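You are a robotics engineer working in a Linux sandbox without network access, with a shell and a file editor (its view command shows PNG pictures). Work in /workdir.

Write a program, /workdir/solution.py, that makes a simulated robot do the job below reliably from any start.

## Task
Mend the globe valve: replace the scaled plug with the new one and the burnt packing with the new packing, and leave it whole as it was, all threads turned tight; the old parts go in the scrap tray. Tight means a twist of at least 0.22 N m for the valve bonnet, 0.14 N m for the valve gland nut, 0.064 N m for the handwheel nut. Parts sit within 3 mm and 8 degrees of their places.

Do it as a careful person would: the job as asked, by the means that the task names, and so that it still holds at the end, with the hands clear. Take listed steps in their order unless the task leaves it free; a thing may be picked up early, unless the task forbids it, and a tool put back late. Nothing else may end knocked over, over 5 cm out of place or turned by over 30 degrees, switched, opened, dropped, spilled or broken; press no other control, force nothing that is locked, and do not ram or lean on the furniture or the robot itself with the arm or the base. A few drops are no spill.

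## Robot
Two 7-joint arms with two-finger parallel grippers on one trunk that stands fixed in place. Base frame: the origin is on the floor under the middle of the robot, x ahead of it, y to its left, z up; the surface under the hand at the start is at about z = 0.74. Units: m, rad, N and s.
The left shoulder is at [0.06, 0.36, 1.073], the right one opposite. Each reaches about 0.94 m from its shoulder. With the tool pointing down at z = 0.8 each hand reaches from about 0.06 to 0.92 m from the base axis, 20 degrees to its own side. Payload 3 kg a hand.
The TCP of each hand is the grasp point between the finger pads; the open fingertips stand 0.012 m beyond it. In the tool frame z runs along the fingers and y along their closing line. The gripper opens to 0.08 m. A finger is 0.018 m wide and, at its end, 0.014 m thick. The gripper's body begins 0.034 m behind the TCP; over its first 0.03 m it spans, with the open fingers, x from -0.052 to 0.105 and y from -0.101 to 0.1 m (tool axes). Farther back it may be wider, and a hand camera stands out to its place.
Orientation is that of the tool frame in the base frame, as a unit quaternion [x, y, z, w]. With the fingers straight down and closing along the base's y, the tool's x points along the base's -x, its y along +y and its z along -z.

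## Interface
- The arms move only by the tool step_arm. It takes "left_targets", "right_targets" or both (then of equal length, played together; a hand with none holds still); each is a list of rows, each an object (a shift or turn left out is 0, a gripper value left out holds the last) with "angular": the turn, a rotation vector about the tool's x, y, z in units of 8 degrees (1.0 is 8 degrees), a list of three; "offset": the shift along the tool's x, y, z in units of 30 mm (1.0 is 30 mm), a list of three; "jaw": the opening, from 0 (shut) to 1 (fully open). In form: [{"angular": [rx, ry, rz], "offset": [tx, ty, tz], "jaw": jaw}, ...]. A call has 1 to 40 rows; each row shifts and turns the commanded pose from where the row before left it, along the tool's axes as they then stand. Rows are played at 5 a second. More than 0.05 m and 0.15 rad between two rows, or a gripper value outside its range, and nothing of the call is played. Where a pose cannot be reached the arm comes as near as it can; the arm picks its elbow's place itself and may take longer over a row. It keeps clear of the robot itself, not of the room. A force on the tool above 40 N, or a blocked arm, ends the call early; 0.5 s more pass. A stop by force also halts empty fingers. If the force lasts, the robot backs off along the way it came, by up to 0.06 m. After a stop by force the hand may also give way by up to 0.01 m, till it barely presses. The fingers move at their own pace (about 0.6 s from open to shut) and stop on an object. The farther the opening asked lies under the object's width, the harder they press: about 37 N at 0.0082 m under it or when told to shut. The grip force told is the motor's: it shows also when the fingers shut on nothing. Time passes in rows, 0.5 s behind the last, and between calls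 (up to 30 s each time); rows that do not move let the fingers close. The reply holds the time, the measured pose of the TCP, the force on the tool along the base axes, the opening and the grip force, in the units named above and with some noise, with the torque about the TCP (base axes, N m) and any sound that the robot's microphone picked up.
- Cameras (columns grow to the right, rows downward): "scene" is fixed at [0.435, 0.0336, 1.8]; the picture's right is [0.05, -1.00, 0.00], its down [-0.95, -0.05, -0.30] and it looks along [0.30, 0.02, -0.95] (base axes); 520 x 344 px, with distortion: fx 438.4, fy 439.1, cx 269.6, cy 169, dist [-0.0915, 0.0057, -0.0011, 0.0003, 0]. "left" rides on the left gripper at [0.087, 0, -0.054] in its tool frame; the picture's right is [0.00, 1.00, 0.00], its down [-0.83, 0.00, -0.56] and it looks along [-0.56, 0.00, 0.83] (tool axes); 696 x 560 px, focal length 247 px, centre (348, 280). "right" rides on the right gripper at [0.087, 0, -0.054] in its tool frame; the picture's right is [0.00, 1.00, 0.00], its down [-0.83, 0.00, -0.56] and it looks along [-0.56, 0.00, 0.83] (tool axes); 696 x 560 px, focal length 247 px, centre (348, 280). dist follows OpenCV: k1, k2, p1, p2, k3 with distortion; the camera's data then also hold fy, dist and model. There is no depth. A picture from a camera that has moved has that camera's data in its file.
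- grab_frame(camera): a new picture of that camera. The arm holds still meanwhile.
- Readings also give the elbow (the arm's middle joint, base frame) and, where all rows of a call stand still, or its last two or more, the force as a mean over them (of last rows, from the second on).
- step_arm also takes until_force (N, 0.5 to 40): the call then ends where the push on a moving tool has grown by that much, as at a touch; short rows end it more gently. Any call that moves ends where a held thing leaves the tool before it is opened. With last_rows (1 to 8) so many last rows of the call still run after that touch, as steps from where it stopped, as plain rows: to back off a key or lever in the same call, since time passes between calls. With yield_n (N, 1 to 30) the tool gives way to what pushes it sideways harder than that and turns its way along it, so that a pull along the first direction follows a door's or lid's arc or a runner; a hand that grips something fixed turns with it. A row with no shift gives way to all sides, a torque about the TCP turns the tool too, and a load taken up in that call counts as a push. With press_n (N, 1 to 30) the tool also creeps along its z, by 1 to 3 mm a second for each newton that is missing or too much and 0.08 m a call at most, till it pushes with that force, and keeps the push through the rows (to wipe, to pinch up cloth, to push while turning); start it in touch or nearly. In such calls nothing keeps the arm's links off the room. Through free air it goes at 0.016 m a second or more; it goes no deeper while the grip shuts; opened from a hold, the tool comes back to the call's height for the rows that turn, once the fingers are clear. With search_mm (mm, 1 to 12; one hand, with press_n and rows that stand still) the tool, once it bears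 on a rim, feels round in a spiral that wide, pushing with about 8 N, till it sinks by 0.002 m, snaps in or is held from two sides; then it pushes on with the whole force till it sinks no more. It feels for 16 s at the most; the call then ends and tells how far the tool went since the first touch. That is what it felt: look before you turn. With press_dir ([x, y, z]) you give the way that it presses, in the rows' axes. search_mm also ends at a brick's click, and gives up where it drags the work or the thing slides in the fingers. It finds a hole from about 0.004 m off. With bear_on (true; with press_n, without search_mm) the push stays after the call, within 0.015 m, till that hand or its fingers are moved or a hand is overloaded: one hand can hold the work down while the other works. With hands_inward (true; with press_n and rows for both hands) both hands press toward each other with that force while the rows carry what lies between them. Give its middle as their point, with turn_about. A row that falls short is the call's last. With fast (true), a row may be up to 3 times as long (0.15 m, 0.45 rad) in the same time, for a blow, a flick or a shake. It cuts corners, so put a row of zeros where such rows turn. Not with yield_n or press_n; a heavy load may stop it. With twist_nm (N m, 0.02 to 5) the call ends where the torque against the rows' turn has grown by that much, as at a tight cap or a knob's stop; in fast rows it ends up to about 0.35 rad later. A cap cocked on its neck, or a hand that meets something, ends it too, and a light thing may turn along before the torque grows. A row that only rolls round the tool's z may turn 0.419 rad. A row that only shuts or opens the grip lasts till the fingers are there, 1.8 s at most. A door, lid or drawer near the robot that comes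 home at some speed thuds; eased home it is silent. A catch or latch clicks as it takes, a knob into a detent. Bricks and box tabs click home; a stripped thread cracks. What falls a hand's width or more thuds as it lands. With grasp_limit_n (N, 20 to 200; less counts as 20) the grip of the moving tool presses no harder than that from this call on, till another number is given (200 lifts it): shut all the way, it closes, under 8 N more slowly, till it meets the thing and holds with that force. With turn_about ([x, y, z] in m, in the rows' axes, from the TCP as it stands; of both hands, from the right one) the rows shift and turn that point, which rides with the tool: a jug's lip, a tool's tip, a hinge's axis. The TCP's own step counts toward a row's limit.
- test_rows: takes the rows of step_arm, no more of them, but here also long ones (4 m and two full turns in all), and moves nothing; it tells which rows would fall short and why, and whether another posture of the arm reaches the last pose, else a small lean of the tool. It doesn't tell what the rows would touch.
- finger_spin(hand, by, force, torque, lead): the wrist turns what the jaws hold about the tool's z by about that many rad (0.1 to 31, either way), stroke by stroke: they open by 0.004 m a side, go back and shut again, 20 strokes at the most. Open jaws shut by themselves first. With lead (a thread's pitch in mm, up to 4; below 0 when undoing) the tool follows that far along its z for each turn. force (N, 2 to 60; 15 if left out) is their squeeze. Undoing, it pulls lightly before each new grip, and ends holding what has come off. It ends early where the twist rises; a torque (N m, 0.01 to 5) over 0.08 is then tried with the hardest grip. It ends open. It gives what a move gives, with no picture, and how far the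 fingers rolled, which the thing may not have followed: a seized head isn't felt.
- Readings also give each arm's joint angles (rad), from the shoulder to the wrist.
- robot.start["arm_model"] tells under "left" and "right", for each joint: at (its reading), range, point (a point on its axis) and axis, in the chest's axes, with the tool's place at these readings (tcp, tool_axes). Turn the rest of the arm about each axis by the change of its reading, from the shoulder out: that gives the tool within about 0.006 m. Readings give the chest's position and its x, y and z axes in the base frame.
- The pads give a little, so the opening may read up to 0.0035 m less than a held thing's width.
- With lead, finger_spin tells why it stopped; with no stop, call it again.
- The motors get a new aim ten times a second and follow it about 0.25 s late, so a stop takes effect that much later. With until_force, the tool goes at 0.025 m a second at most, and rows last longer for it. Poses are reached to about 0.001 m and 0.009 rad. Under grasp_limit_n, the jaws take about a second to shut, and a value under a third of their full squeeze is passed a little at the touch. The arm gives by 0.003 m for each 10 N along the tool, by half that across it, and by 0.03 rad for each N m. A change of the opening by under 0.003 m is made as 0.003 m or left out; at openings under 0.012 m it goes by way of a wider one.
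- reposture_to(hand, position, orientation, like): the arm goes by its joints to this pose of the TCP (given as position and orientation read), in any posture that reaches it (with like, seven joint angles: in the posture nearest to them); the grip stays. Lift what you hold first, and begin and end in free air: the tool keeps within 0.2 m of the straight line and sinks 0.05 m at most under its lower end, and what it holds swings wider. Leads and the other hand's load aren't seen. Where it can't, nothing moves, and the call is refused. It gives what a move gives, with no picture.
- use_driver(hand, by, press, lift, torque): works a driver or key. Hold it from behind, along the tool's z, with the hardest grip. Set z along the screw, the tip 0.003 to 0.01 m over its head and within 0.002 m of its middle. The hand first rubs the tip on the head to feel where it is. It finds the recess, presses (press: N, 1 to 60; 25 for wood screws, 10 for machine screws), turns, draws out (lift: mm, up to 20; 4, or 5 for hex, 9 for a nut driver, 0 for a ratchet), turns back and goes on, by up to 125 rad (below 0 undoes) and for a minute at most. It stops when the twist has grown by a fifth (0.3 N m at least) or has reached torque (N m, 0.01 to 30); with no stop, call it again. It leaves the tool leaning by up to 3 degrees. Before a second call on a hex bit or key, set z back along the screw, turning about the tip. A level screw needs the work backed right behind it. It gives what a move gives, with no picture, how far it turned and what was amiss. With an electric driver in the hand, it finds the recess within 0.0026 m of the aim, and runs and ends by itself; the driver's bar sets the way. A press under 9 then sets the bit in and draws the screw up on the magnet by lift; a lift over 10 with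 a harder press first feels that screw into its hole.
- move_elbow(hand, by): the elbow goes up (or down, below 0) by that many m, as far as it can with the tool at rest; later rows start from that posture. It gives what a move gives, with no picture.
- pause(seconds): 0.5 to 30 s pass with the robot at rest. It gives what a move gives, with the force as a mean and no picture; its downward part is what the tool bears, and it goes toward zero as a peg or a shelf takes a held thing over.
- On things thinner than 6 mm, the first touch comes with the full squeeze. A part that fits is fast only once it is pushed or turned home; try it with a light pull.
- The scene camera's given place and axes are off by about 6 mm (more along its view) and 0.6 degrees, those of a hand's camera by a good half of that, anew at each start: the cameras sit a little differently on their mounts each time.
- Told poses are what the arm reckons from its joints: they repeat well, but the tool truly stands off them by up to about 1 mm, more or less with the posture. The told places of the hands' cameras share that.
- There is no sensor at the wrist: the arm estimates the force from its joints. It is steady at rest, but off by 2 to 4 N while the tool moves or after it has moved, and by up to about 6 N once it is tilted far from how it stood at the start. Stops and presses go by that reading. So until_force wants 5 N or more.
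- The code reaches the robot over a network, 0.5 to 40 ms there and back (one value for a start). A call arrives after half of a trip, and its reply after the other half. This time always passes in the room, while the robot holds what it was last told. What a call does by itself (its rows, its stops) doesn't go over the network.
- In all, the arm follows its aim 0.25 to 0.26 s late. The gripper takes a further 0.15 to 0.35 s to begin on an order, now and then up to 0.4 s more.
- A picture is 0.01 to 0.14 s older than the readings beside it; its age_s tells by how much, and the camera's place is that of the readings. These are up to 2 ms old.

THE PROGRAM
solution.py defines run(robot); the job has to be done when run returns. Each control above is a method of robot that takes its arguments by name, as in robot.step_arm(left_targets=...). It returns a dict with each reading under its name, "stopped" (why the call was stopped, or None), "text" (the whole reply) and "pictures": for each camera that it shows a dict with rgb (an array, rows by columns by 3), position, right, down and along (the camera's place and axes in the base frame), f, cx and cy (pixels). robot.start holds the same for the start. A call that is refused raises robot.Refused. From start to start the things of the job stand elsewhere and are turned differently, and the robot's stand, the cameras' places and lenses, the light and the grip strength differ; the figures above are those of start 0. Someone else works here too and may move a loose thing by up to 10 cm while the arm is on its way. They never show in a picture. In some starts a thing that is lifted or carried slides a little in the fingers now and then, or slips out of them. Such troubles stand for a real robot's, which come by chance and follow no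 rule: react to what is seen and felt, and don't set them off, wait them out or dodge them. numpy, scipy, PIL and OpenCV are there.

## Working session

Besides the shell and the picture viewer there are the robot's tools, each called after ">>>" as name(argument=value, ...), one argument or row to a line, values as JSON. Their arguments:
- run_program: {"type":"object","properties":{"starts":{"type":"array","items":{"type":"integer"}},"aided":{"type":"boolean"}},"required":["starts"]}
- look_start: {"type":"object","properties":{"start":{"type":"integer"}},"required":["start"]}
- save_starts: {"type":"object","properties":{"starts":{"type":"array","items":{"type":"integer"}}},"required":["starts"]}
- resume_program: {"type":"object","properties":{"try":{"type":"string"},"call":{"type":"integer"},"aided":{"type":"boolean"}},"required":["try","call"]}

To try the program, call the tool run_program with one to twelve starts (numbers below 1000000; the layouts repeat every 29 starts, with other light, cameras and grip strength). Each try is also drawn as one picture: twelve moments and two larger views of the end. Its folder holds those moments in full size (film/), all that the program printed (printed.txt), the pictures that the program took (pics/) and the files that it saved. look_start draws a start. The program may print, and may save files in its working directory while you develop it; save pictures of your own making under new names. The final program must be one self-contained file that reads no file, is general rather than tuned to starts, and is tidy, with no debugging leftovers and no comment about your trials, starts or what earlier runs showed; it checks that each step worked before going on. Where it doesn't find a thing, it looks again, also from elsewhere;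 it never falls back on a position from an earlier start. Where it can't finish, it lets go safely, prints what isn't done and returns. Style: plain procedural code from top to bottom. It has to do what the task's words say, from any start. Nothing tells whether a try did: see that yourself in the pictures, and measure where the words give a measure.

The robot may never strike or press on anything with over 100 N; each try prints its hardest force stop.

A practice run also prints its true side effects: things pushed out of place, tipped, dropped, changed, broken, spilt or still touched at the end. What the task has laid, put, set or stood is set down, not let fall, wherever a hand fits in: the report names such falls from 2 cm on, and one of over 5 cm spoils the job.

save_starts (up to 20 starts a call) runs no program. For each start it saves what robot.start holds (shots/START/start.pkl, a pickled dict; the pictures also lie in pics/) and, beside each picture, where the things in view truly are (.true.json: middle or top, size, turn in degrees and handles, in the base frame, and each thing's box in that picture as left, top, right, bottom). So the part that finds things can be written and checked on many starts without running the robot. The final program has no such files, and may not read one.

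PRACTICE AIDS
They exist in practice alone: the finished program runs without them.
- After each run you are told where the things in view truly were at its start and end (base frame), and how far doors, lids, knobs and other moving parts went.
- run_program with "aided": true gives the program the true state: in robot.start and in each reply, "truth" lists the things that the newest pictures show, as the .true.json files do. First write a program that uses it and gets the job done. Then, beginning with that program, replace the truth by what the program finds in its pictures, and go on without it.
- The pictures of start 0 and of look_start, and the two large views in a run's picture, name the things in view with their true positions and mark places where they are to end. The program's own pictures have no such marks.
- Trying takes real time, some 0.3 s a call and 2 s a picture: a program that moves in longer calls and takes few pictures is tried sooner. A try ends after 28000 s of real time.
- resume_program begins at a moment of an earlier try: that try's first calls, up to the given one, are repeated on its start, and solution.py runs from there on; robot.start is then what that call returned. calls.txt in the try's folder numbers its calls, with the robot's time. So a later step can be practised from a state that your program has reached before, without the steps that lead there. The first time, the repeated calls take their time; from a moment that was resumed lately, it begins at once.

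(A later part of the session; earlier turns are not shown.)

```bash
cd /workdir; cat src/c_room.py src/e_handle.py
```

```text
# ---------------------------------------------------------------- room for the hand

def box_points(xs, ys, zs, spacing=0.012):
    grid = [np.linspace(a, b, int(np.ceil(abs(b - a) / spacing)) + 1) for a, b in (xs, ys, zs)]
    return np.stack(np.meshgrid(*grid), -1).reshape(-1, 3)


HAND_BODY = np.vstack([
    box_points((-0.02, 0.02), (-0.10, 0.10), (-0.10, -0.034)),
    box_points((-0.052, -0.028), (-0.03, 0.03), (-0.078, -0.042)),
    box_points((0.074, 0.108), (-0.022, 0.022), (-0.08, -0.047)),
    box_points((0.02, 0.074), (-0.022, 0.022), (-0.08, -0.062)),
    box_points((-0.045, 0.045), (-0.045, 0.045), (-0.26, -0.10), 0.02),
])


def finger_points(opening):
    pad = box_points((-0.009, 0.009), (0, 0.014), (-0.006, FINGERTIP), 0.007)
    bar = box_points((-0.009, 0.009), (0.004, 0.016), (-0.034, -0.006), 0.007)
    bar[:, 1] -= 0.7 * (bar[:, 2] + 0.006)
    finger = np.vstack([pad, bar]) + [0, opening / 2, 0]
    return np.vstack([finger, finger * [1, -1, 1]])


def box_gap(points, middle, yaw, size, top):
    local = (points - [*middle[:2], 0]) @ spin(yaw)
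    beyond = np.column_stack([np.abs(local[:, :2]) - np.array(size) / 2, points[:, 2] - top])
    return np.linalg.norm(np.maximum(beyond, 0), axis=1) + np.minimum(beyond.max(1), 0)


def rod_gap(points, foot, axis, length, radius):
    along = (points - foot) @ axis
    across = np.linalg.norm(points - foot - np.outer(along, axis), axis=1)
    beyond = np.column_stack([across - radius, np.abs(along - length / 2) - length / 2])
    return np.linalg.norm(np.maximum(beyond, 0), axis=1) + np.minimum(beyond.max(1), 0)


def clutter_gap(points):
    """Distance from the flat things on the table, such as the board and the tray."""
    corner, distances = scene['bare']
    across = sample(distances, (points - corner)[:, 1::-1] / MAP_CELL)
    above = points[:, 2] - TABLE - 0.022
    return np.where(across > 0, np.hypot(across, np.maximum(above, 0)), above)


def gap(points, skip=None):
    """Distance of each point from the valve, the leaflet and the loose parts."""
    valve, yaw = scene['valve'], scene['valve yaw']
    gaps = [box_gap(points, valve, yaw, BASE_SIZE, FLOORS['base']),
            box_gap(points, valve, yaw, (0.076, 0.116), TABLE + 0.071),
            rod_gap(points, valve, UP, BODY_TOP, 0.025)]
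    gaps += [rod_gap(points, valve + UP * z, UP, PARTS[name]['tall'], PARTS[name]['wide'] / 2)
             for name, z in fitted.items()]
    gaps += [rod_gap(points, part['foot'], part['axes'][:, 2], PARTS[name]['tall'], PARTS[name]['wide'] / 2)
             for name, part in loose.items() if name != skip]
    if 'leaflet' in scene:
        middle, yaw = scene['leaflet']
        local = (points - middle) @ spin(yaw)
        gaps.append(np.maximum(0.38 * local[:, 2] - 0.92 * local[:, 0], np.abs(local[:, 1]) - LEAFLET_WIDTH / 2))
    return np.min(gaps, 0)


def room(pose, opening, skip=None):
    """How much room the hand has at a pose and on its way down to it."""
    axes = axes_of(pose)
    body = HAND_BODY @ axes.T + pose[:3]
    fingers = finger_points(opening) @ axes.T + pose[:3]
    return min(body[:, 2].min() - TABLE + 0.004, gap(body).min(), clutter_gap(body).min(),
               gap(fingers, skip).min() + 0.004, gap(np.vstack([body, fingers]) + UP * 0.06, skip).min() + 0.004)


def free_spot(hands, margin=0.07):
    """A bare place in front of the valve that these hands reach."""
    valve = scene['valve']
    spots = box_points((-0.29, -0.13), (-0.3, 0.3), (0, 0), 0.01) + valve
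    space = np.minimum(gap(spots), clutter_gap(spots))
    cost = np.linalg.norm(spots - valve, axis=1) + 10 * np.maximum(margin - space, 0)
    for hand in hands:
        away = np.linalg.norm(spots[:, :2] - link['shoulder'][hand][:2], axis=1)
        cost += 0.3 * np.abs(away - 0.5) + 20 * np.maximum(away - 0.72, 0) + 20 * np.maximum(0.36 - away, 0)
    return spots[np.argmin(cost)]


# ---------------------------------------------------------------- picking up and setting down

def clearing(name):
    """The opening with which the fingers pass round a part."""
    return min(PARTS[name]['jaws'] + CLEARANCE, 0.08)


def close_on(hand, name, foot, axes):
    """Shuts the fingers and notes how the part sits in them."""
    width = set_jaws(hand, 0)
    point, tool_axes = tool(hand)
    foot, axes = tool_axes.T @ (foot - point), tool_axes.T @ axes
    if abs(width - width_across(name, axes[:, 2])) > 0.004:
        set_jaws(hand, width_across(name, axes[:, 2]) + CLEARANCE)
        lose(name, point)
        raise Setback(f'the fingers shut to {1000 * width:.1f} mm, which is not the {name}')
    if name in REVERSIBLE and axes[2, 2] > 0:
        foot, axes = foot + axes[:, 2] * PARTS[name]['tall'], axes * [1, -1, -1]
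    if abs(axes[1, 2]) < 0.7:
        axes = Rotation.from_rotvec(swing(axes[:, 2], axes[:, 2] * [1, 0, 1])).as_matrix() @ axes
    foot[1] -= middle_of(name, foot, axes)[1]
    forget(name)
    held[hand] = {'name': name, 'foot': foot, 'axes': axes, 'width': width}


def width_across(name, axis):
    """How wide a part is between the pads, given its axis in the tool's frame."""
    return PARTS[name]['tall' if abs(axis[1]) > 0.7 else 'jaws']


def standing_tilt(axis):
    """The tilt of the tool at which a part stands upright, given its axis in the tool's frame."""
    return np.pi / 2 if abs(axis[1]) > 0.7 else np.arctan2(-axis[0], -axis[2])


def held_foot(hand):
    point, axes = tool(hand)
    return point + axes @ held[hand]['foot']


def let_go(hand):
    grip = held.pop(hand)
    set_jaws(hand, grip['width'] + CLEARANCE)


def carrying_pose(hand, foot, yaw):
    """The pose with this yaw that has the held part upright on that foot."""
    pose = make_pose(foot, yaw, standing_tilt(held[hand]['axes'][:, 2]))
    return shifted(pose, -axes_of(pose) @ held[hand]['foot'])


def wrist_in_reach(hand, pose):
    fingers = axes_of(pose)[:, 2]
    wrist = pose[:3] - 0.207 * fingers - link['shoulder'][hand]
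    along = wrist @ fingers
    return np.hypot(np.sqrt(wrist @ wrist - along ** 2) - 0.088, along) < REACH - 0.08


def awkwardness(hand, pose, opening, skip=None):
    """What a pose near the table costs: much where the hand barely fits, without end where it can't go."""
    if not wrist_in_reach(hand, pose) or not wrist_in_reach(hand, at_height(pose, TRAVEL)):
        return np.inf
    space, ahead = room(pose, opening, skip), bearing(hand, pose[:3])
    fingers = axes_of(pose)[:, 2]
    inward = np.hypot(*fingers[:2]) - fingers @ heading(ahead)
    cost = 0.2 * abs(pose[3] - ahead) + inward - 60 * min(space, 0.025) + TIGHT * (space < 0.004)
    return cost if space > -0.001 else np.inf


def first_reachable(hand, choices):
    """Of choices that begin with a cost and a pose, the cheapest that the arm can get to from above."""
    for choice in sorted(choices, key=lambda choice: choice[0])[:12]:
        if choice[0] < np.inf:
            go_home(OTHER[hand])
            high = max(aim[hand][2], TRAVEL)
            if reachable(hand, at_height(aim[hand], high), at_height(choice[1], TRAVEL), choice[1]):
                return choice
    return None


def lowest_finger(pose):
    """How far the fingertips reach below the TCP."""
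    return -(finger_points(0) @ axes_of(pose).T)[:, 2].min()


def grasp_point(name, yaw):
    """The point of a loose part that the pads should cover: near its top if it is long, else its middle."""
    part, size = loose[name], PARTS[name]
    axis = part['axes'][:, 2]
    near_top = size['tall'] > 0.02 and axis[2] > -0.7 and abs(axis @ heading(yaw + np.pi / 2)) < 0.7
    return part['foot'] + axis * (size['grip'] - 0.004 if near_top else size['tall'] / 2)


def grasp_pose(name, yaw, tilt):
    pose = make_pose(grasp_point(name, yaw), yaw, tilt)
    pose = shifted(pose, -0.004 * axes_of(pose)[:, 2])
    return at_height(pose, max(pose[2], loose[name]['floor'] + lowest_finger(pose) + 0.001))


def grasp_choices(hand, name):
    """Ways to take a loose part, in four ranks: straight from above, fit to stand it up with, other, and tight."""
    part, ranks = loose[name], ([], [], [], [])
    axis, middle = part['axes'][:, 2], mid_yaw(hand, part['foot'])
    yaws = middle + np.radians(np.arange(-150, 151, 15))
    if abs(axis[2]) < 0.7:
        yaws = middle + wrap(np.arctan2(axis[1], axis[0]) + np.arange(4) * np.pi / 2 - middle)
    for yaw in yaws[np.abs(yaws - middle) < 2.7]:
        for tilt in np.radians([0, 9, 14, 18, 22, 26, -9, -16, -22, -27, -32, -38, -48]):
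            pose = grasp_pose(name, yaw, tilt)
            inside = axis @ axes_of(pose)
            needed = standing_tilt(-inside if name in REVERSIBLE and inside[2] > 0 else inside)
            opening = width_across(name, inside) + CLEARANCE
            tips = finger_points(opening) @ axes_of(pose).T + pose[:3]
            cost = awkwardness(hand, pose, opening, name) + 6 * np.mean(clutter_gap(tips) < -0.01)
            cost += 3 * sum(abs(wrap(yaw - bad, np.pi)) < 0.6 for bad in scene['blocked'].get(name, []))
            rank = 3 if cost > TIGHT / 2 else 0 if abs(needed) < 0.05 else 1 if -1.33 < needed < 0.82 else 2
            ranks[rank].append((cost + 2 * abs(needed if rank == 1 else tilt), pose, yaw, tilt))
    return ranks


def pick_up(hand, name, yaw, tilt):
    """Takes a loose part in a way that was planned for how it was last seen."""
    pose, before = grasp_pose(name, yaw, tilt), loose[name]
    opening = width_across(name, before['axes'][:, 2] @ axes_of(pose)) + CLEARANCE
    middle = middle_of(name, before['foot'], before['axes'])
    travel(hand, shifted(pose, UP * (0.05 + 0.06 * max(tilt, 0))), opening)
    if not see_loose(look(hand), name, middle):
        lose(name, middle)
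        raise Setback(f'the {name} is not where it was')
    part = loose[name]
    old_axis, axis = before['axes'][:, 2], part['axes'][:, 2]
    alike = abs(old_axis @ axis) if name in REVERSIBLE else old_axis @ axis
    if alike < 0.9 or np.linalg.norm(middle_of(name, part['foot'], part['axes']) - middle) > 0.015:
        raise Setback(f'the {name} has moved')
    if abs(axis[2]) < 0.7:
        yaw += wrap(np.arctan2(axis[1], axis[0]) - yaw, np.pi / 2)
    pose = grasp_pose(name, yaw, tilt)
    glide(hand, shifted(pose, UP * 0.02))
    on_floor = pose[2] - lowest_finger(pose) < part['floor'] + 0.002
    if feel(hand, shifted(pose, -UP * 0.004 * on_floor), step=0.002 if on_floor else 0.004):
        if tool(hand)[0][2] - lowest_finger(pose) > grasp_point(name, yaw)[2] + 0.0005:
            scene['blocked'].setdefault(name, []).append(yaw)
            raise Setback(f'something is in the way of the fingers at the {name}')
        move(hand, shifted(aim[hand], UP * min(0.0012, PARTS[name]['tall'] / 10)))
    close_on(hand, name, part['foot'], part['axes'])
    glide(hand, shifted(aim[hand], UP * 0.03))


def placing_pose(hand, spot, yaw, tilt):
    """The pose in which the held part is over a spot and either it or a fingertip touches down."""
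    grip, pose = held[hand], make_pose(spot, yaw, tilt)
    foot, axes = axes_of(pose) @ grip['foot'], axes_of(pose) @ grip['axes']
    depth = max(underside(grip['name'], axes[:, 2]) - foot[2], lowest_finger(pose))
    return shifted(pose, UP * depth - middle_of(grip['name'], foot, axes) * [1, 1, 0])


def placing_tilts(hand):
    """Tilts of the tool for standing the held part, then for laying it; a squat part settles by itself."""
    upright = standing_tilt(held[hand]['axes'][:, 2])
    slacks = np.radians([0, 8, 15, 22] if PARTS[held[hand]['name']]['tall'] < 0.035 else [0])
    goals = (upright, upright - np.copysign(np.pi / 2, upright))
    return [goal - np.clip(goal, -slack, slack) for goal in goals for slack in slacks]


def placing_choices(hand, spot, tilt):
    """Ways to set the held part down; one that will lie should have its foot pointing away from the arm."""
    choices, away = [], heading(bearing(hand, spot) + 0.7 * SIDE[hand])
    for yaw in mid_yaw(hand, spot) + np.radians(np.arange(-150, 151, 15)):
        pose = placing_pose(hand, spot, yaw, tilt)
        pointing = axes_of(pose) @ held[hand]['axes'][:, 2] @ away
        choices.append((awkwardness(hand, pose, held[hand]['width'] + CLEARANCE) + pointing, pose, yaw))
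    return choices


def set_down(hand, spot, view=None):
    """Sets the held part on a spot of the table or the tray, upright if that can be done."""
    name = held[hand]['name']
    see_held(hand, view or look(hand))
    for tilt in placing_tilts(hand):
        choice = first_reachable(hand, placing_choices(hand, spot, tilt))
        if choice:
            break
    else:
        raise Setback(f'there is no way to set the {name} down')
    pose = choice[1]
    travel(hand, shifted(pose, UP * (0.018 + BONNET_HANG * (name == 'spindle'))))
    feel(hand, shifted(pose, -UP * 0.008))
    let_go(hand)
    lose(name, spot)
    glide(hand, shifted(aim[hand], UP * (0.05 + 0.06 * max(tilt, 0))))
    if not see_loose(look(hand), name, spot):
        raise Setback(f'the {name} is not where it was set down')


def plan_grasp(name, hands):
    """The best hand, yaw and tilt for a loose part that is wanted upright in one of some hands."""
    nearest = sorted(SIDE, key=lambda hand: distance(hand, loose[name]['foot']))
    ranks = {hand: grasp_choices(hand, name) for hand in SIDE}
    for hand, rank in [(hand, 0) for hand in hands] + [(hand, rank) for rank in range(4) for hand in nearest]:
        choice = first_reachable(hand, ranks[hand][rank])
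        if choice:
            return hand, *choice[2:]
    lose(name, loose[name]['foot'])
    raise Setback(f'there is no way to take hold of the {name}')


def fetch(name, hands, upright=True):
    """Gets a loose part into one of these hands, by way of a nearer spot if it has to be taken anew."""
    if name not in loose:
        lose(name, scene['valve'])
        raise Setback(f'the {name} has not been found')
    for _ in range(5):
        hand, yaw, tilt = plan_grasp(name, hands)
        pick_up(hand, name, yaw, tilt)
        if hand in hands and (not upright or abs(standing_tilt(held[hand]['axes'][:, 2])) < 0.05):
            return hand
        set_down(hand, free_spot({hand, hands[0]}))
    raise Setback(f'the {name} does not come to stand')


def make_safe():
    """Lifts the hands clear, lets go of the wheel and sets down whatever is held."""
    for hand in SIDE:
        if hand != link['holding'] and hand not in link['home']:
            if hand not in held and reading(hand, 'finger_force') > 5:
                set_jaws(hand, reading(hand, 'opening') + CLEARANCE)
            rise(hand)
    release_wheel()
    for hand in list(held):
        set_down(hand, free_spot([hand]))
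```

```bash
cd /workdir; cat src/f_valve.py src/g_job.py
```

```text
# ---------------------------------------------------------------- work on the valve

def on_axis(height):
    return scene['valve'] + UP * height


def valve_top():
    return max([z + PARTS[name]['tall'] for name, z in fitted.items()] + [BODY_TOP])


def valve_hands():
    """The hands that reach the valve with the tool upright, the right one first."""
    hands = [hand for hand in ('right', 'left') if distance(hand, scene['valve']) < REACH - 0.005]
    return hands or [min(SIDE, key=lambda hand: distance(hand, scene['valve']))]


def over_valve(hand, height, yaw, opening):
    """Brings the hand over the valve, finds the valve's axis afresh and returns the view."""
    pose = make_pose(on_axis(height), yaw)
    if np.linalg.norm(aim[hand][:2] - pose[:2]) < 0.01 and np.hypot(*aim[hand][4:]) < 0.1:
        glide(hand, at_height(aim[hand], pose[2]))
        glide(hand, pose, opening)
    else:
        travel(hand, pose, opening)
    return see_valve(hand)


def hold_wheel(hand):
    """Grips the handwheel from the side, so that the spindle cannot turn."""
    yaw = -SIDE[hand] * np.radians(80)
    pose = make_pose(on_axis(0.158) - 0.003 * heading(yaw), yaw, np.radians(84))
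    above = shifted(pose, UP * 0.05 - 0.03 * heading(yaw))
    travel(hand, at_height(above, TRAVEL + 0.06), 0.08)
    glide(hand, above)
    see_valve(hand)
    pose[:3] = on_axis(0.158) - 0.003 * heading(yaw)
    glide(hand, shifted(pose, UP * 0.02))
    link['holding'] = hand
    if feel(hand, pose, force=10, step=0.004):
        raise Setback('something is in the way of the hand that holds the wheel')
    if abs(set_jaws(hand, 0) - PARTS['wheel']['jaws']) > 0.004:
        raise Setback('the wheel is not in the fingers')


def release_wheel():
    hand = link['holding']
    if hand:
        go_home(OTHER[hand])
        set_jaws(hand, 0.08)
        link['holding'] = None
        glide(hand, shifted(aim[hand], UP * 0.03 - 0.07 * heading(aim[hand][3])))
        go_home(hand)


def stroke_ends(hand):
    """The smallest and the greatest yaw that the wrist's last joint allows here."""
    now = reading(hand, 'joint angles')[6]
    low, high = link['roll range'][hand]
    return sorted(aim[hand][3] + SIDE[hand] * (angle - now) for angle in (low + 0.3, high - 0.3))


def roll_poses(hand, start, end, height, climb):
    return [make_pose(on_axis(height + climb * k), start + (end - start) * k) for k in (0, 1)]


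def orbit_poses(hand, start, end, height, climb):
    """The tilted hand circles the bonnet's neck, with the spindle between its palm and its camera."""
    poses = []
    for k in np.linspace(0, 1, int(np.ceil(abs(end - start) / 0.26)) + 1):
        toward = start + (end - start) * k
        point = on_axis(height + climb * k) - 0.003 * heading(toward)
        poses.append(make_pose(point, toward - SIDE[hand] * np.pi, np.radians(38), toward))
    return poses


def unscrew(hand, name, poses_for, start, end):
    """Turns a part, stroke by stroke, till it follows a light pull. It ends in the fingers."""
    (turns, pitch), size, share = THREADS[name], PARTS[name], (end - start) / TURN
    shut, wide = jaw_row(0), jaw_row(size['jaws'] + 0.012)
    set_jaws(hand, 0)
    for stroke in range(int(2.2 * turns / share)):
        if abs(reading(hand, 'opening') - size['jaws']) > 0.0035:
            raise Setback(f'the fingers are not on the {name}')
        climb = np.clip(size['seat'] + turns * pitch - fitted[name], 0, pitch * share)
        poses = poses_for(hand, start, end, fitted[name] + size['grip'], climb)
        move(hand, *poses[1:], turn=0.4 if stroke else 0.2, fast=True)
        fitted[name] += climb
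        if fitted[name] > size['seat'] + 0.85 * turns * pitch:
            move(hand, shifted(poses[-1], UP * 0.0045), step=0.0023, after=[{}, {}])
            if tool(hand)[0][2] - poses[-1][2] > 0.003:
                return
            move(hand, poses[-1])
        back = poses_for(hand, end, start, fitted[name] + size['grip'], 0)
        move(hand, *back[1:], turn=0.42, before=[wide], after=[shut], fast=True)
    raise Setback(f'the {name} does not come off its thread')


def descend_on(hand, name, yaw):
    """Brings the open fingers down round a part on the valve."""
    height = max(fitted[name] + PARTS[name]['grip'], LOWEST_OVER_SPINDLE if 'spindle' in fitted else 0.0)
    over_valve(hand, valve_top() + 0.03, bearing(hand, scene['valve']), clearing(name))
    if abs(yaw - aim[hand][3]) > 0.3:
        glide(hand, make_pose(aim[hand][:3], yaw))
    glide(hand, make_pose(on_axis(height + 0.012), yaw))
    if feel(hand, make_pose(on_axis(height), yaw), force=8, step=0.004):
        if aim[hand][2] > on_axis(height)[2] + 0.002:
            lose(name, scene['valve'])
            raise Setback(f'something is in the way of the fingers at the {name}')


def draw_off(hand):
    """Lifts the held part straight up till it is clear of the valve; one that sticks is lowered back."""
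    name, start = held[hand]['name'], aim[hand]
    lift = on_axis(valve_top() + 0.008 + 0.025 * (name == 'spindle'))[2] - held_foot(hand)[2]
    try:
        if feel(hand, shifted(start, UP * max(lift, 0.005)), force=14, step=0.005):
            play(hand, [{}, {}])
            raise Caught(f'the {name} is caught on the valve')
    except Setback:
        held.pop(hand, None)
        lose(name, scene['valve'])
        feel(hand, at_height(aim[hand], start[2]), step=0.003)
        set_jaws(hand, clearing(name))
        raise


def unscrew_from_above(hand, name):
    yaw = mid_yaw(hand, scene['valve']) - 2.3
    descend_on(hand, name, yaw)
    unscrew(hand, name, roll_poses, yaw, stroke_ends(hand)[1])
    close_on(hand, name, tool(hand)[0] - UP * PARTS[name]['grip'], np.eye(3))
    draw_off(hand)


def lift_off(hand, name):
    descend_on(hand, name, bearing(hand, scene['valve']))
    close_on(hand, name, on_axis(fitted[name]), np.eye(3))
    draw_off(hand)


def unscrew_bonnet():
    """Undoes the bonnet and leaves it resting on its thread."""
    hand = valve_hands()[0]
    height, ahead = fitted['bonnet'] + PARTS['bonnet']['grip'], bearing(hand, scene['valve'])
    over_valve(hand, SPINDLE_TIP + 0.03, ahead, 0.046)
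    rise(hand)
    untwist(hand, 0.3)
    while True:
        start, end = sorted([ahead + SIDE[hand] * scene['orbit'], ahead - SIDE[hand] * np.radians(10)])
        poses = orbit_poses(hand, start, end, height, 0)
        behind = shifted(poses[0], -0.04 * heading(start) + UP * 0.01)
        scene['orbit'] = max(scene['orbit'] - 0.2, 0.8)
        if scene['orbit'] == 0.8 or reachable(hand, at_height(behind, TRAVEL), behind, *poses):
            break
    travel(hand, behind)
    glide(hand, shifted(poses[0], -0.012 * heading(start)))
    try:
        if feel(hand, poses[0], force=8, step=0.004):
            raise Setback('something is in the way of the fingers at the bonnet')
        unscrew(hand, 'bonnet', orbit_poses, start, end)
        feel(hand, shifted(aim[hand], -UP * 0.008))
    finally:
        set_jaws(hand, 0.046)
        glide(hand, shifted(aim[hand], UP * 0.01 - 0.065 * axes_of(aim[hand])[:, 2] * [1, 1, 0]))
        glide(hand, make_pose([*aim[hand][:2], TRAVEL], aim[hand][3]))
    for name in fitted.keys() & {'bonnet', 'old packing'}:
        fitted[name] = PARTS[name]['seat'] + BONNET_LIFT


def lower_onto(hand, rest, mouth, yaw):
    """Lowers the held part onto the valve till its foot is at the rest height; it stays in the fingers."""
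    name = held[hand]['name']
    travel(hand, carrying_pose(hand, on_axis(mouth + 0.025), bearing(hand, scene['valve'])))
    see_held(hand, see_valve(hand))
    if abs(standing_tilt(held[hand]['axes'][:, 2])) > 0.12:
        raise Setback(f'the {name} has swung in the fingers')
    goal = carrying_pose(hand, on_axis(rest - 0.003), yaw)
    if 'spindle' in fitted:
        goal[2] = max(goal[2], on_axis(LOWEST_OVER_SPINDLE)[2])
    if abs(yaw - aim[hand][3]) > 0.6:
        glide(hand, at_height(goal, aim[hand][2]))
    glide(hand, carrying_pose(hand, on_axis(mouth + 0.006), yaw))
    for nudge in range(12):
        aside = 0.0008 * np.sqrt(nudge) * heading(yaw + 2.4 * nudge)
        if nudge:
            move(hand, shifted(aim[hand], UP * 0.003), at_height(shifted(goal, aside), aim[hand][2] + 0.003))
        if not feel(hand, shifted(goal, aside), step=0.003) or held_foot(hand)[2] < on_axis(rest + 0.003)[2]:
            return
    raise Setback(f'the {name} does not go onto the valve')


def screw_down(hand, name, turns, pitch):
    """Runs the held part down its thread to a little short of its seat."""
    start, end, size = stroke_ends(hand)[0], aim[hand][3], PARTS[name]
    share, height = (end - start) / TURN, held_foot(hand)[2] - TABLE - 0.0008
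    shut, wide = jaw_row(0), jaw_row(size['jaws'] + 0.012)
    move(hand, *[carrying_pose(hand, on_axis(height - pitch * share * k), end - share * TURN * k)
                 for k in np.linspace(0, 1, 15)[1:]], turn=0.4, fast=True)
    del held[hand]
    done = share
    while True:
        fitted[name] = size['seat'] + pitch * (turns - done)
        share = min(share, turns - 0.15 - done)
        if share < 0.01:
            break
        first, last = roll_poses(hand, end, end - share * TURN, fitted[name] + size['grip'] - 0.0005, -pitch * share)
        move(hand, first, turn=0.42, before=[wide], after=[shut], fast=True)
        move(hand, last, turn=0.4, fast=True)
        done += share
    move(hand, make_pose(aim[hand][:3], (start + end) / 2), turn=0.42, before=[wide], fast=True)


def tighten(hand, name, torque):
    """Twists a part on till it stands still under the torque, or gives no more than the pads do three times over."""
    firm = 0
    for _ in range(7):
        text = call('finger_spin', hand=hand, by=7, force=30, torque=torque, lead=1000 * THREADS[name][1])['text']
        adopt_measured(hand)
        told = re.search(r'fingers rolled: *(-?[\d.]+)', text)
        rolled = abs(float(told[1])) if told and 'torque asked' in text else np.inf
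        firm = firm + 1 if rolled < 0.45 else 0
        if rolled < 0.1 or firm == 3:
            return
        move(hand, at_height(aim[hand], on_axis(PARTS[name]['seat'] + PARTS[name]['grip'])[2]))
    raise Setback(f'the {name} does not get tight')


def square_spindle():
    """Turns the spindle's square in line with the valve by pinching it between the flat pads."""
    hand = valve_hands()[0]
    ahead = bearing(hand, scene['valve'])
    see_valve_yaw([over_valve(hand, SPINDLE_TIP + 0.03, ahead, 0.022)])
    yaw = ahead + wrap(scene['valve yaw'] - ahead, np.pi / 2)
    glide(hand, make_pose(on_axis(SPINDLE_TIP + 0.016), yaw))
    if feel(hand, make_pose(on_axis(0.1695), yaw), force=8, step=0.005):
        raise Setback('something is in the way of the fingers at the spindle')
    for twist in (0.5, -0.5, 0.25):
        if set_jaws(hand, 0) < 0.0083:
            move(hand, make_pose(on_axis(0.1695), yaw), after=[jaw_row(0.022)])
            return
        move(hand, make_pose(on_axis(0.1695), yaw + twist), before=[jaw_row(0.022)])
    raise Setback('the square of the spindle does not line up')


# ---------------------------------------------------------------- the job

def take_off(hand, name):
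    """Gets a part off the valve and into a hand."""
    if name == 'nut':
        hold_wheel(OTHER[hand])
    try:
        if name in THREADS:
            unscrew_from_above(hand, name)
        else:
            lift_off(hand, name)
    except Caught:
        if name == 'spindle' and search_on_valve(name):
            unscrew_bonnet()
        raise
    release_wheel()


def remove(name):
    if name in fitted:
        hand = valve_hands()[0]
        take_off(hand, name)
        set_down(hand, free_spot([hand]))


def scrap(name, end):
    """Takes an old part off the valve and sets it down in one end of the tray."""
    carriers = [hand for hand in ('right', 'left') if distance(hand, scene['tray'][0]) < REACH - 0.02]
    carriers = carriers or [min(SIDE, key=lambda hand: distance(hand, scene['tray'][0]))]
    if name in fitted:
        hand = ([hand for hand in valve_hands() if hand in carriers] + valve_hands())[0]
        take_off(hand, name)
        if hand not in carriers:
            set_down(hand, free_spot(SIDE))
    if name in loose and not scrapped(name):
        hand = fetch(name, carriers, upright=False)
    if not held:
        return
    middle = scene['tray'][0]
    yaw = bearing(hand, middle)
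    travel(hand, make_pose(middle + UP * 0.23 - 0.03 * heading(yaw), yaw))
    view = look(hand)
    if not find_tray([view], middle, 0.16):
        lost['tray'] = middle
        raise Setback('the tray is not where it was')
    middle, yaw = scene['tray']
    set_down(hand, np.array([*(middle + 0.02 * end * heading(yaw))[:2], FLOORS['tray']]), view)
    if not scrapped(name):
        raise Setback(f'the {name} is not in the tray')


def scrapped(name):
    return name in loose and in_tray(middle_of(name, loose[name]['foot'], loose[name]['axes']))


def check_seated(name, rest):
    """Looks whether a part has gone home on the valve; one that stands too high is taken off again."""
    lose(name, scene['valve'])
    if not search_on_valve(name):
        raise Setback(f'the {name} is not on the valve')
    if fitted[name] > rest + 0.0035:
        remove(name)
        raise Setback(f'the {name} did not go home')
    note_fitted(name, rest)


def refit(name, mouth):
    """Puts a part on the valve that needs no turning."""
    rest = rest_height(name)
    if name not in fitted:
        hand = fetch(name, valve_hands())
        yaw = bearing(hand, scene['valve'])
        if name == 'wheel':
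            spokes = DOWN @ held[hand]['axes'][:, 0]
            yaw += wrap(scene['valve yaw'] - np.arctan2(spokes[1], spokes[0]) - yaw, np.pi / 2)
        lower_onto(hand, rest, mouth, yaw)
        let_go(hand)
        note_fitted(name, rest)
    check_seated(name, rest)


def screw_on(name, turns, torque):
    """Puts a nut on its thread, runs it down and tightens it."""
    hand, seat = valve_hands()[0], PARTS[name]['seat']
    rest = rest_height(name) + THREADS[name][0] * THREADS[name][1]
    if name not in fitted:
        fetch(name, [hand])
    if name == 'nut':
        hold_wheel(OTHER[hand])
    if name in fitted:
        descend_on(hand, name, mid_yaw(hand, scene['valve']))
    else:
        lower_onto(hand, rest, SPINDLE_TIP, mid_yaw(hand, scene['valve']) + 2.3)
        screw_down(hand, name, turns, (rest - seat) / turns)
    tighten(hand, name, torque)
    fitted.update({part: PARTS[part]['seat'] for part in fitted})
    release_wheel()
    check_seated(name, seat)


def persist(task, step, *arguments):
    """Carries out one step of the job, and begins it again after a setback."""
    for attempt in range(10):
        try:
            if attempt:
                make_safe()
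            for name in sorted(lost, key=lambda name: name != 'valve'):
                search(name)
            return step(*arguments)
        except Setback as setback:
            print(f'Setback while trying to {task}: {setback}.')
    raise Setback(f'could not {task}')


STEPS = [
    ('find the valve and its spares', survey),
    ('take off the handwheel nut', remove, 'nut'),
    ('take off the washer', remove, 'washer'),
    ('take off the handwheel', remove, 'wheel'),
    ('take off the gland nut', remove, 'gland'),
    ('take off the gland follower', remove, 'follower'),
    ('undo the bonnet', unscrew_bonnet),
    ('scrap the burnt packing', scrap, 'old packing', 1),
    ('lift out the bonnet and the spindle', remove, 'spindle'),
    ('scrap the scaled plug', scrap, 'old plug', -1),
    ('fit the new plug', refit, 'new plug', BODY_TOP),
    ('fit the spindle and the bonnet', refit, 'spindle', 0.118),
    ('fit the new packing', refit, 'new packing', SPINDLE_TIP),
    ('fit the gland follower', refit, 'follower', SPINDLE_TIP),
    ('tighten the gland nut and, through it, the bonnet', screw_on, 'gland', 8, 0.33),
    ('line up the spindle', square_spindle),
    ('fit the handwheel', refit, 'wheel', SPINDLE_TIP),
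    ('fit the washer', refit, 'washer', SPINDLE_TIP),
    ('tighten the handwheel nut', screw_on, 'nut', 6, 0.13),
]


def withdraw():
    """Lets go of everything and takes both hands away."""
    for _ in range(3):
        try:
            make_safe()
            for hand in SIDE:
                go_home(hand)
            return
        except Setback as setback:
            print(f'Setback while drawing back: {setback}.')


def run(robot):
    start = robot.start
    chest, chest_axes = np.array(start['chest position']), np.array(start['chest axes'])
    for store in (link, aim, command, held, loose, lost, fitted, cameras, scene):
        store.clear()
    link.update(robot=robot, readings=start, home=set(SIDE), holding=None)
    link['shoulder'] = {hand: chest + start['arm_model'][hand]['point'][0] @ chest_axes for hand in SIDE}
    link['roll range'] = {hand: start['arm_model'][hand]['range'][6] for hand in SIDE}
    for hand in SIDE:
        adopt_measured(hand)
    fitted.update({name: part['seat'] for name, part in PARTS.items() if 'new' not in name})
    scene.update({'blocked': {}, 'orbit': np.radians(100), 'valve yaw': 0.0})
    for index, step in enumerate(STEPS):
        try:
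            persist(*step)
        except Setback:
            print('Not done: ' + '; '.join(task for task, *_ in STEPS[index:]) + '.')
            break
    else:
        missing = [name for name in ('old packing', 'old plug') if not scrapped(name)]
        print(f'Not done: put the {" and the ".join(missing)} in the tray.' if missing else 'The valve is mended.')
    withdraw()
```

```bash
cd /workdir; cat src/d_see.py src/d_search.py
```

```text
# ---------------------------------------------------------------- pictures

def view_of(picture, camera, point, axes):
    """A picture taken with the tool at this pose: the camera's place and maps of the colours and edges."""
    colours = cv2.GaussianBlur(picture['rgb'].astype(np.float32), (0, 0), 0.7) / camera['white']
    tones = np.sqrt(colours + 0.05)
    vivid = tones + CHROMA * (tones - tones.mean(2, keepdims=True))
    dx, dy = (cv2.Sobel(vivid, cv2.CV_32F, *order, scale=0.125) for order in ((1, 0), (0, 1)))
    edges = np.dstack([(dx * dx - dy * dy).mean(2), (2 * dx * dy).mean(2), (dx * dx + dy * dy).mean(2)])
    grain = cv2.GaussianBlur(edges[..., :2] / (edges[..., 2:] + FAINT ** 2), (0, 0), 0.6)
    logs = np.log(colours + 0.02)
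    hues = np.dstack([logs.mean(2), logs[..., 0] - logs[..., 1], logs[..., 1] - logs[..., 2]])
    return dict(eye=point + axes @ camera['place'], axes=axes @ camera['axes'], focal=picture['f'],
                centre=np.array([picture['cx'], picture['cy']]) - 0.5, hues=hues, edges=edges, grain=grain,
                clear=np.ones(colours.shape[:2], np.float32))


def project(view, points):
    local = (points - view['eye']) @ view['axes']
    return view['centre'] + view['focal'] * local[..., :2] / np.maximum(local[..., 2:], 1e-3)


def sample(image, pixels, method=cv2.INTER_LINEAR):
    """Values of an image at an array of pixels with one or two leading axes."""
    if pixels.ndim == 2:
        return sample(image, pixels[None], method)[0]
    return cv2.remap(image, np.asarray(pixels, np.float32), None, method)


def hull(pixels):
    return cv2.convexHull(pixels.clip(-3000, 3000).round().astype(np.int32))


def blank_out(view, points):
    points = points[(points - view['eye']) @ view['axes'][:, 2] > 0.01]
    if len(points):
        cv2.fillConvexPoly(view['clear'], hull(project(view, points)), 0)


def look(hand):
    """A new view from a hand, with the parts of it that the hands hide left out."""
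    call('pause', seconds=0.5)
    view = view_of(call('grab_frame', camera=hand)['pictures'][hand], cameras[hand], *tool(hand))
    for which in {hand, link['holding'] or hand}:
        (point, axes), fingers = tool(which), finger_points(reading(which, 'opening'))
        for side in (-1, 1):
            for piece in (fingers[:, 2] >= -0.006, fingers[:, 2] <= -0.006):
                blank_out(view, point + fingers[piece & (side * fingers[:, 1] > 0)] @ axes.T)
        blank_out(view, point + box_points((-0.03, 0.03), (-0.1, 0.1), (-0.08, -0.03)) @ axes.T)
    return view


def likeness(hues, colour, shade=0.0):
    """How near some hues come to a colour in some depth of shadow, from 0 to 1."""
    mean, spread = np.float32(COLOURS[colour][:2])
    mean[0] -= shade
    return np.exp(-0.5 * (((hues - mean) / spread) ** 2).sum(-1))


# ---------------------------------------------------------------- fitting outlines to edges

def dashes(corners, spacing=0.0012):
    """An outline is a set of short dashes, each given by its two ends. These run along a path."""
    paths = [np.linspace(a, b, int(np.linalg.norm(np.subtract(b, a)) / spacing) + 2)
             for a, b in zip(corners, corners[1:])]
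    return np.vstack([np.stack([path[:-1], path[1:]], 1) for path in paths])


def ring(radius, z, spacing=0.0012):
    angles = np.linspace(0, TURN, int(TURN * radius / spacing) + 8)
    path = np.column_stack([radius * np.cos(angles), radius * np.sin(angles), np.full(len(angles), z)])
    return np.stack([path[:-1], path[1:]], 1)


def unhidden(sections, outline, eye):
    """The dashes that a turned shape does not hide from the eye."""
    solid = np.zeros((800, 140), np.uint8)
    for section in sections:
        cv2.fillPoly(solid, [np.round(4000 * section).astype(np.int32)], 1)
    solid = cv2.erode(solid, np.ones((3, 3), np.uint8))
    middle = outline.mean(1)
    way = (eye - middle) / np.linalg.norm(eye - middle, axis=1, keepdims=True)
    rays = middle[:, None] + way[:, None] * np.arange(0.001, 0.09, 0.001)[:, None]
    places = 4000 * np.dstack([np.hypot(rays[..., 0], rays[..., 1]), rays[..., 2]])
    return outline[~sample(solid, places, cv2.INTER_NEAREST).any(1)]


def turned_outline(sections, eye):
    """The rims and the sides of a turned shape as seen from a point in its own frame."""
    outline = [ring(radius, z) for section in sections for radius, z in section if radius > 0]
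    toward, away = np.arctan2(eye[1], eye[0]), np.hypot(eye[0], eye[1])
    for section in sections:
        for (r0, z0), (r1, z1) in zip(section, section[1:]):
            if z1 > z0 + 0.002:
                cosine = (r0 + (r1 - r0) / (z1 - z0) * (eye[2] - z0)) / max(away, 1e-6)
                for angle in toward + np.array([-1, 1]) * np.arccos(cosine) if abs(cosine) < 1 else []:
                    outline.append(dashes([r0 * heading(angle) + UP * z0, r1 * heading(angle) + UP * z1]))
    return unhidden(sections, np.vstack(outline), eye)


def normals_of(pixels):
    """Unit normals of projected dashes, and their doubled angles as the edge maps hold them."""
    angle = np.arctan2(*(pixels[:, 0] - pixels[:, 1]).T * [[-1], [1]])
    return np.column_stack([np.cos(angle), np.sin(angle)]), np.column_stack([np.cos(2 * angle), np.sin(2 * angle)])


def match(view, outline, shifts):
    """How well an outline lies on edges of the picture, from -1 to 1, for each of some shifts."""
    doubled = normals_of(project(view, outline + shifts.mean(0)))[1]
    middles, moves = (np.float32(points @ view['axes']).T for points in (outline.mean(1) - view['eye'], shifts))
    x, y, depth = middles[:, None] + moves[..., None]
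    scale = np.float32(view['focal']) / np.maximum(depth, 1e-3)
    pixels = cv2.merge([x * scale + float(view['centre'][0]), y * scale + float(view['centre'][1])])
    clear = sample(view['clear'], pixels)
    agreement = (sample(view['grain'], pixels) * clear[..., None]).reshape(len(shifts), -1) @ doubled.ravel()
    return agreement / np.maximum(clear.sum(1), 0.6 * len(outline))


def snap(view, pixels, reach):
    """For each projected dash, the best edge across it: its pixel, the normal and a weight."""
    middle, (normal, doubled) = pixels.mean(1), normals_of(pixels)
    steps = np.arange(-reach, reach + 0.1, 0.25)
    edges = sample(view['edges'], middle[:, None] + steps[:, None] * normal[:, None], cv2.INTER_CUBIC)
    strength = (edges[..., :2] * doubled[:, None]).sum(2).clip(0)
    inner = strength[:, 1:-1]
    worth = (inner >= strength[:, :-2]) * (inner > strength[:, 2:]) * inner / (inner + 4 * FAINT ** 2)
    best = (worth * np.exp(-(steps[1:-1] / reach) ** 2)).argmax(1)
    weight = worth[np.arange(len(best)), best] * sample(view['clear'], middle)
    return middle + steps[1:-1][best, None] * normal, normal, weight


def settle(view, outline_of, guess, spread):
    """Adjusts some values, each free by about its spread, till the outline lies on the edges."""
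    values = guess = np.array(guess, float)
    for reach in (3.5, 2.5, 1.75, 1.75):
        target, normal, weight = snap(view, project(view, outline_of(values)), reach)

        def errors(trial):
            misses = ((project(view, outline_of(trial).mean(1)) - target) * normal).sum(1)
            return np.append(weight * misses / (1 + misses ** 2) ** 0.25, 2 * (trial - guess) / spread)
        values = least_squares(errors, values, x_scale=spread, max_nfev=8).x
    return values


def grid(reach, spacing, height=0.0):
    return box_points((-reach, reach), (-reach, reach), (-height, height), spacing)


def pad_outline(opening):
    """The straight edges of the two black pads, in the tool's frame."""
    pad = np.vstack([dashes(np.array(path) / 1000 + PAD_SHIFT, 0.0007) for path in (
        [(9, 1.8, 12), (9, 9.38, 12), (9, 9.38, -2.4)],
        [(7, 7.96, -3.39), (-7.44, 7.96, -3.39), (-7.44, -0.24, -3.39), (-7.44, -0.24, 1.6)])]) + [0, opening / 2, 0]
    return np.vstack([pad, pad * [1, -1, 1]])


def calibrate(hand):
    """Finds how the camera really sits on the hand from where it sees the pads. False if it can't make them out."""
    picture = call('grab_frame', camera=hand)['pictures'][hand]
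    point, axes = tool(hand)
    camera = {'place': axes.T @ (picture['position'] - point),
              'axes': axes.T @ np.column_stack([picture['right'], picture['down'], picture['along']]),
              'white': np.median(picture['rgb'][:280].reshape(-1, 3), 0).astype(np.float32)}
    view = view_of(picture, camera, np.zeros(3), np.eye(3))
    pads, shifts = pad_outline(reading(hand, 'opening')), grid(0.013, 0.001, 0.013)
    scores = np.concatenate([match(view, pads[::2], some) for some in np.array_split(shifts, 4)])

    def roll(values):
        return Rotation.from_rotvec(values[3] * camera['axes'][:, 2]).as_matrix()
    values = settle(view, lambda trial: pads @ roll(trial).T + trial[:3], [*shifts[scores.argmax()], 0],
                    np.full(4, 0.01))
    camera.update(place=roll(values).T @ (camera['place'] - values[:3]), axes=roll(values).T @ camera['axes'])
    if scores.max() > 0.6:
        cameras[hand] = camera
    return hand in cameras


# ---------------------------------------------------------------- looking about

def look_from(hand, point, yaw=0.0):
    """A view with the open hand upright at a point, or as near to it as the arm reaches."""
    point = point - max(distance(hand, point) - 0.75, 0) * heading(bearing(hand, point))
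    travel(hand, make_pose(point, yaw), 0.08)
    return look(hand)


def look_at(point):
    """A view of a place on the table from as low as there is room for."""
    hand = min(SIDE, key=lambda hand: distance(hand, point))
    yaw = bearing(hand, point)
    over = np.array([*point[:2], TABLE]) - max(distance(hand, point) - 0.75, 0.02) * heading(yaw)
    heights = [z for z in (0.08, 0.11, 0.15) if room(make_pose(over + UP * z, yaw), 0.08) > 0.025]
    return look_from(hand, over + UP * min(heights, default=0.24), yaw)


def look_round(turn=0.0):
    """Views of the table on both sides of the valve and in front of it."""
    return [look_from(hand, scene['valve'] + [x, y, 0.25], turn * SIDE[hand]) for hand, x, y in (
        ('left', -0.2, 0.3), ('left', -0.02, 0.33), ('left', -0.05, 0.12), ('left', -0.25, 0.05),
        ('right', -0.2, -0.2), ('right', -0.03, -0.2))]


def search_valve():
    """Looks for the valve with both hands, from one place after another."""
    for ahead, aside in ((0.46, -0.14), (0.40, -0.26), (0.55, -0.05)):
        views = []
        for hand in SIDE:
            point = link['shoulder'][hand] + [ahead, aside * SIDE[hand], -0.03]
            travel(hand, make_pose(point, 0.0), 0.08)
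            if hand in cameras or calibrate(hand):
                views.append(look(hand))
        if len(views) == 2 and find_valve(views, np.array([0.65, 0, TABLE]), 0.35):
            lost.pop('valve', None)
            return
    raise Setback('the valve is not to be seen')


def search_tray():
    for turn in (0.0, 0.4):
        if find_tray(look_round(turn), scene['valve'], 0.55):
            lost.pop('tray', None)
            return
    raise Setback('the scrap tray is not to be seen')


def search_on_valve(name):
    """Looks from two sides whether a part is on the valve, and notes its height there."""
    hand = valve_hands()[0]
    for turn in (0.0, -0.7):
        view = over_valve(hand, SPINDLE_TIP + 0.03, bearing(hand, scene['valve']) + turn * SIDE[hand], 0.08)
        height = height_on_valve(view, name)
        if height is not None:
            note_fitted(name, height)
            return True
    return False


def promising(views, name):
    """The places on the table where some views may show a part."""
    places = likely_places([unexplained(view, name) for view in views], name, scene['valve'], 0.55, 10)
    return [fits[0][1] for fits in places[:4] if fits[0][0] > 0.15]


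def search_table(name, first):
    """Takes a close look at some places, then all over the table, till it sees a part beyond doubt or has seen all."""
    best, sighting = 0.0, None
    for turn in (None, 0.0, 0.4):
        for place in first if turn is None else promising(look_round(turn), name):
            score = see_loose(look_at(place), name, place)
            if score > PARTS[name]['least'] + 0.15:
                return True
            if score > best:
                best, sighting = score, loose[name]
        if sighting and turn is not None:
            loose[name] = sighting
            return True
    return False


def search(name):
    """Looks for something that is lost: on the valve, round where it was last, then all over the table."""
    if name in ('valve', 'tray'):
        return search_valve() if name == 'valve' else search_tray()
    last = lost[name]
    on_valve = np.linalg.norm((last - scene['valve'])[:2]) < 0.03 and search_on_valve(name)
    if not on_valve and not search_table(name, [last]):
        print(f'The {name} is nowhere to be seen.')
        del lost[name]


def survey():
    """Finds the valve, the tray, the leaflet, the bare parts of the table and the two spares."""
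    search_valve()
    views = look_round()
    find_valve(best_views(views, scene['valve'] + UP * 0.1, 3), scene['valve'], 0.05)
    map_table(views)
    find_leaflet(views)
    if not find_tray(views, scene['valve'], 0.55):
        search_tray()
    for name in ('new plug', 'new packing'):
        if not search_table(name, promising(views, name)):
            raise Setback(f'the {name} is not to be seen')
```

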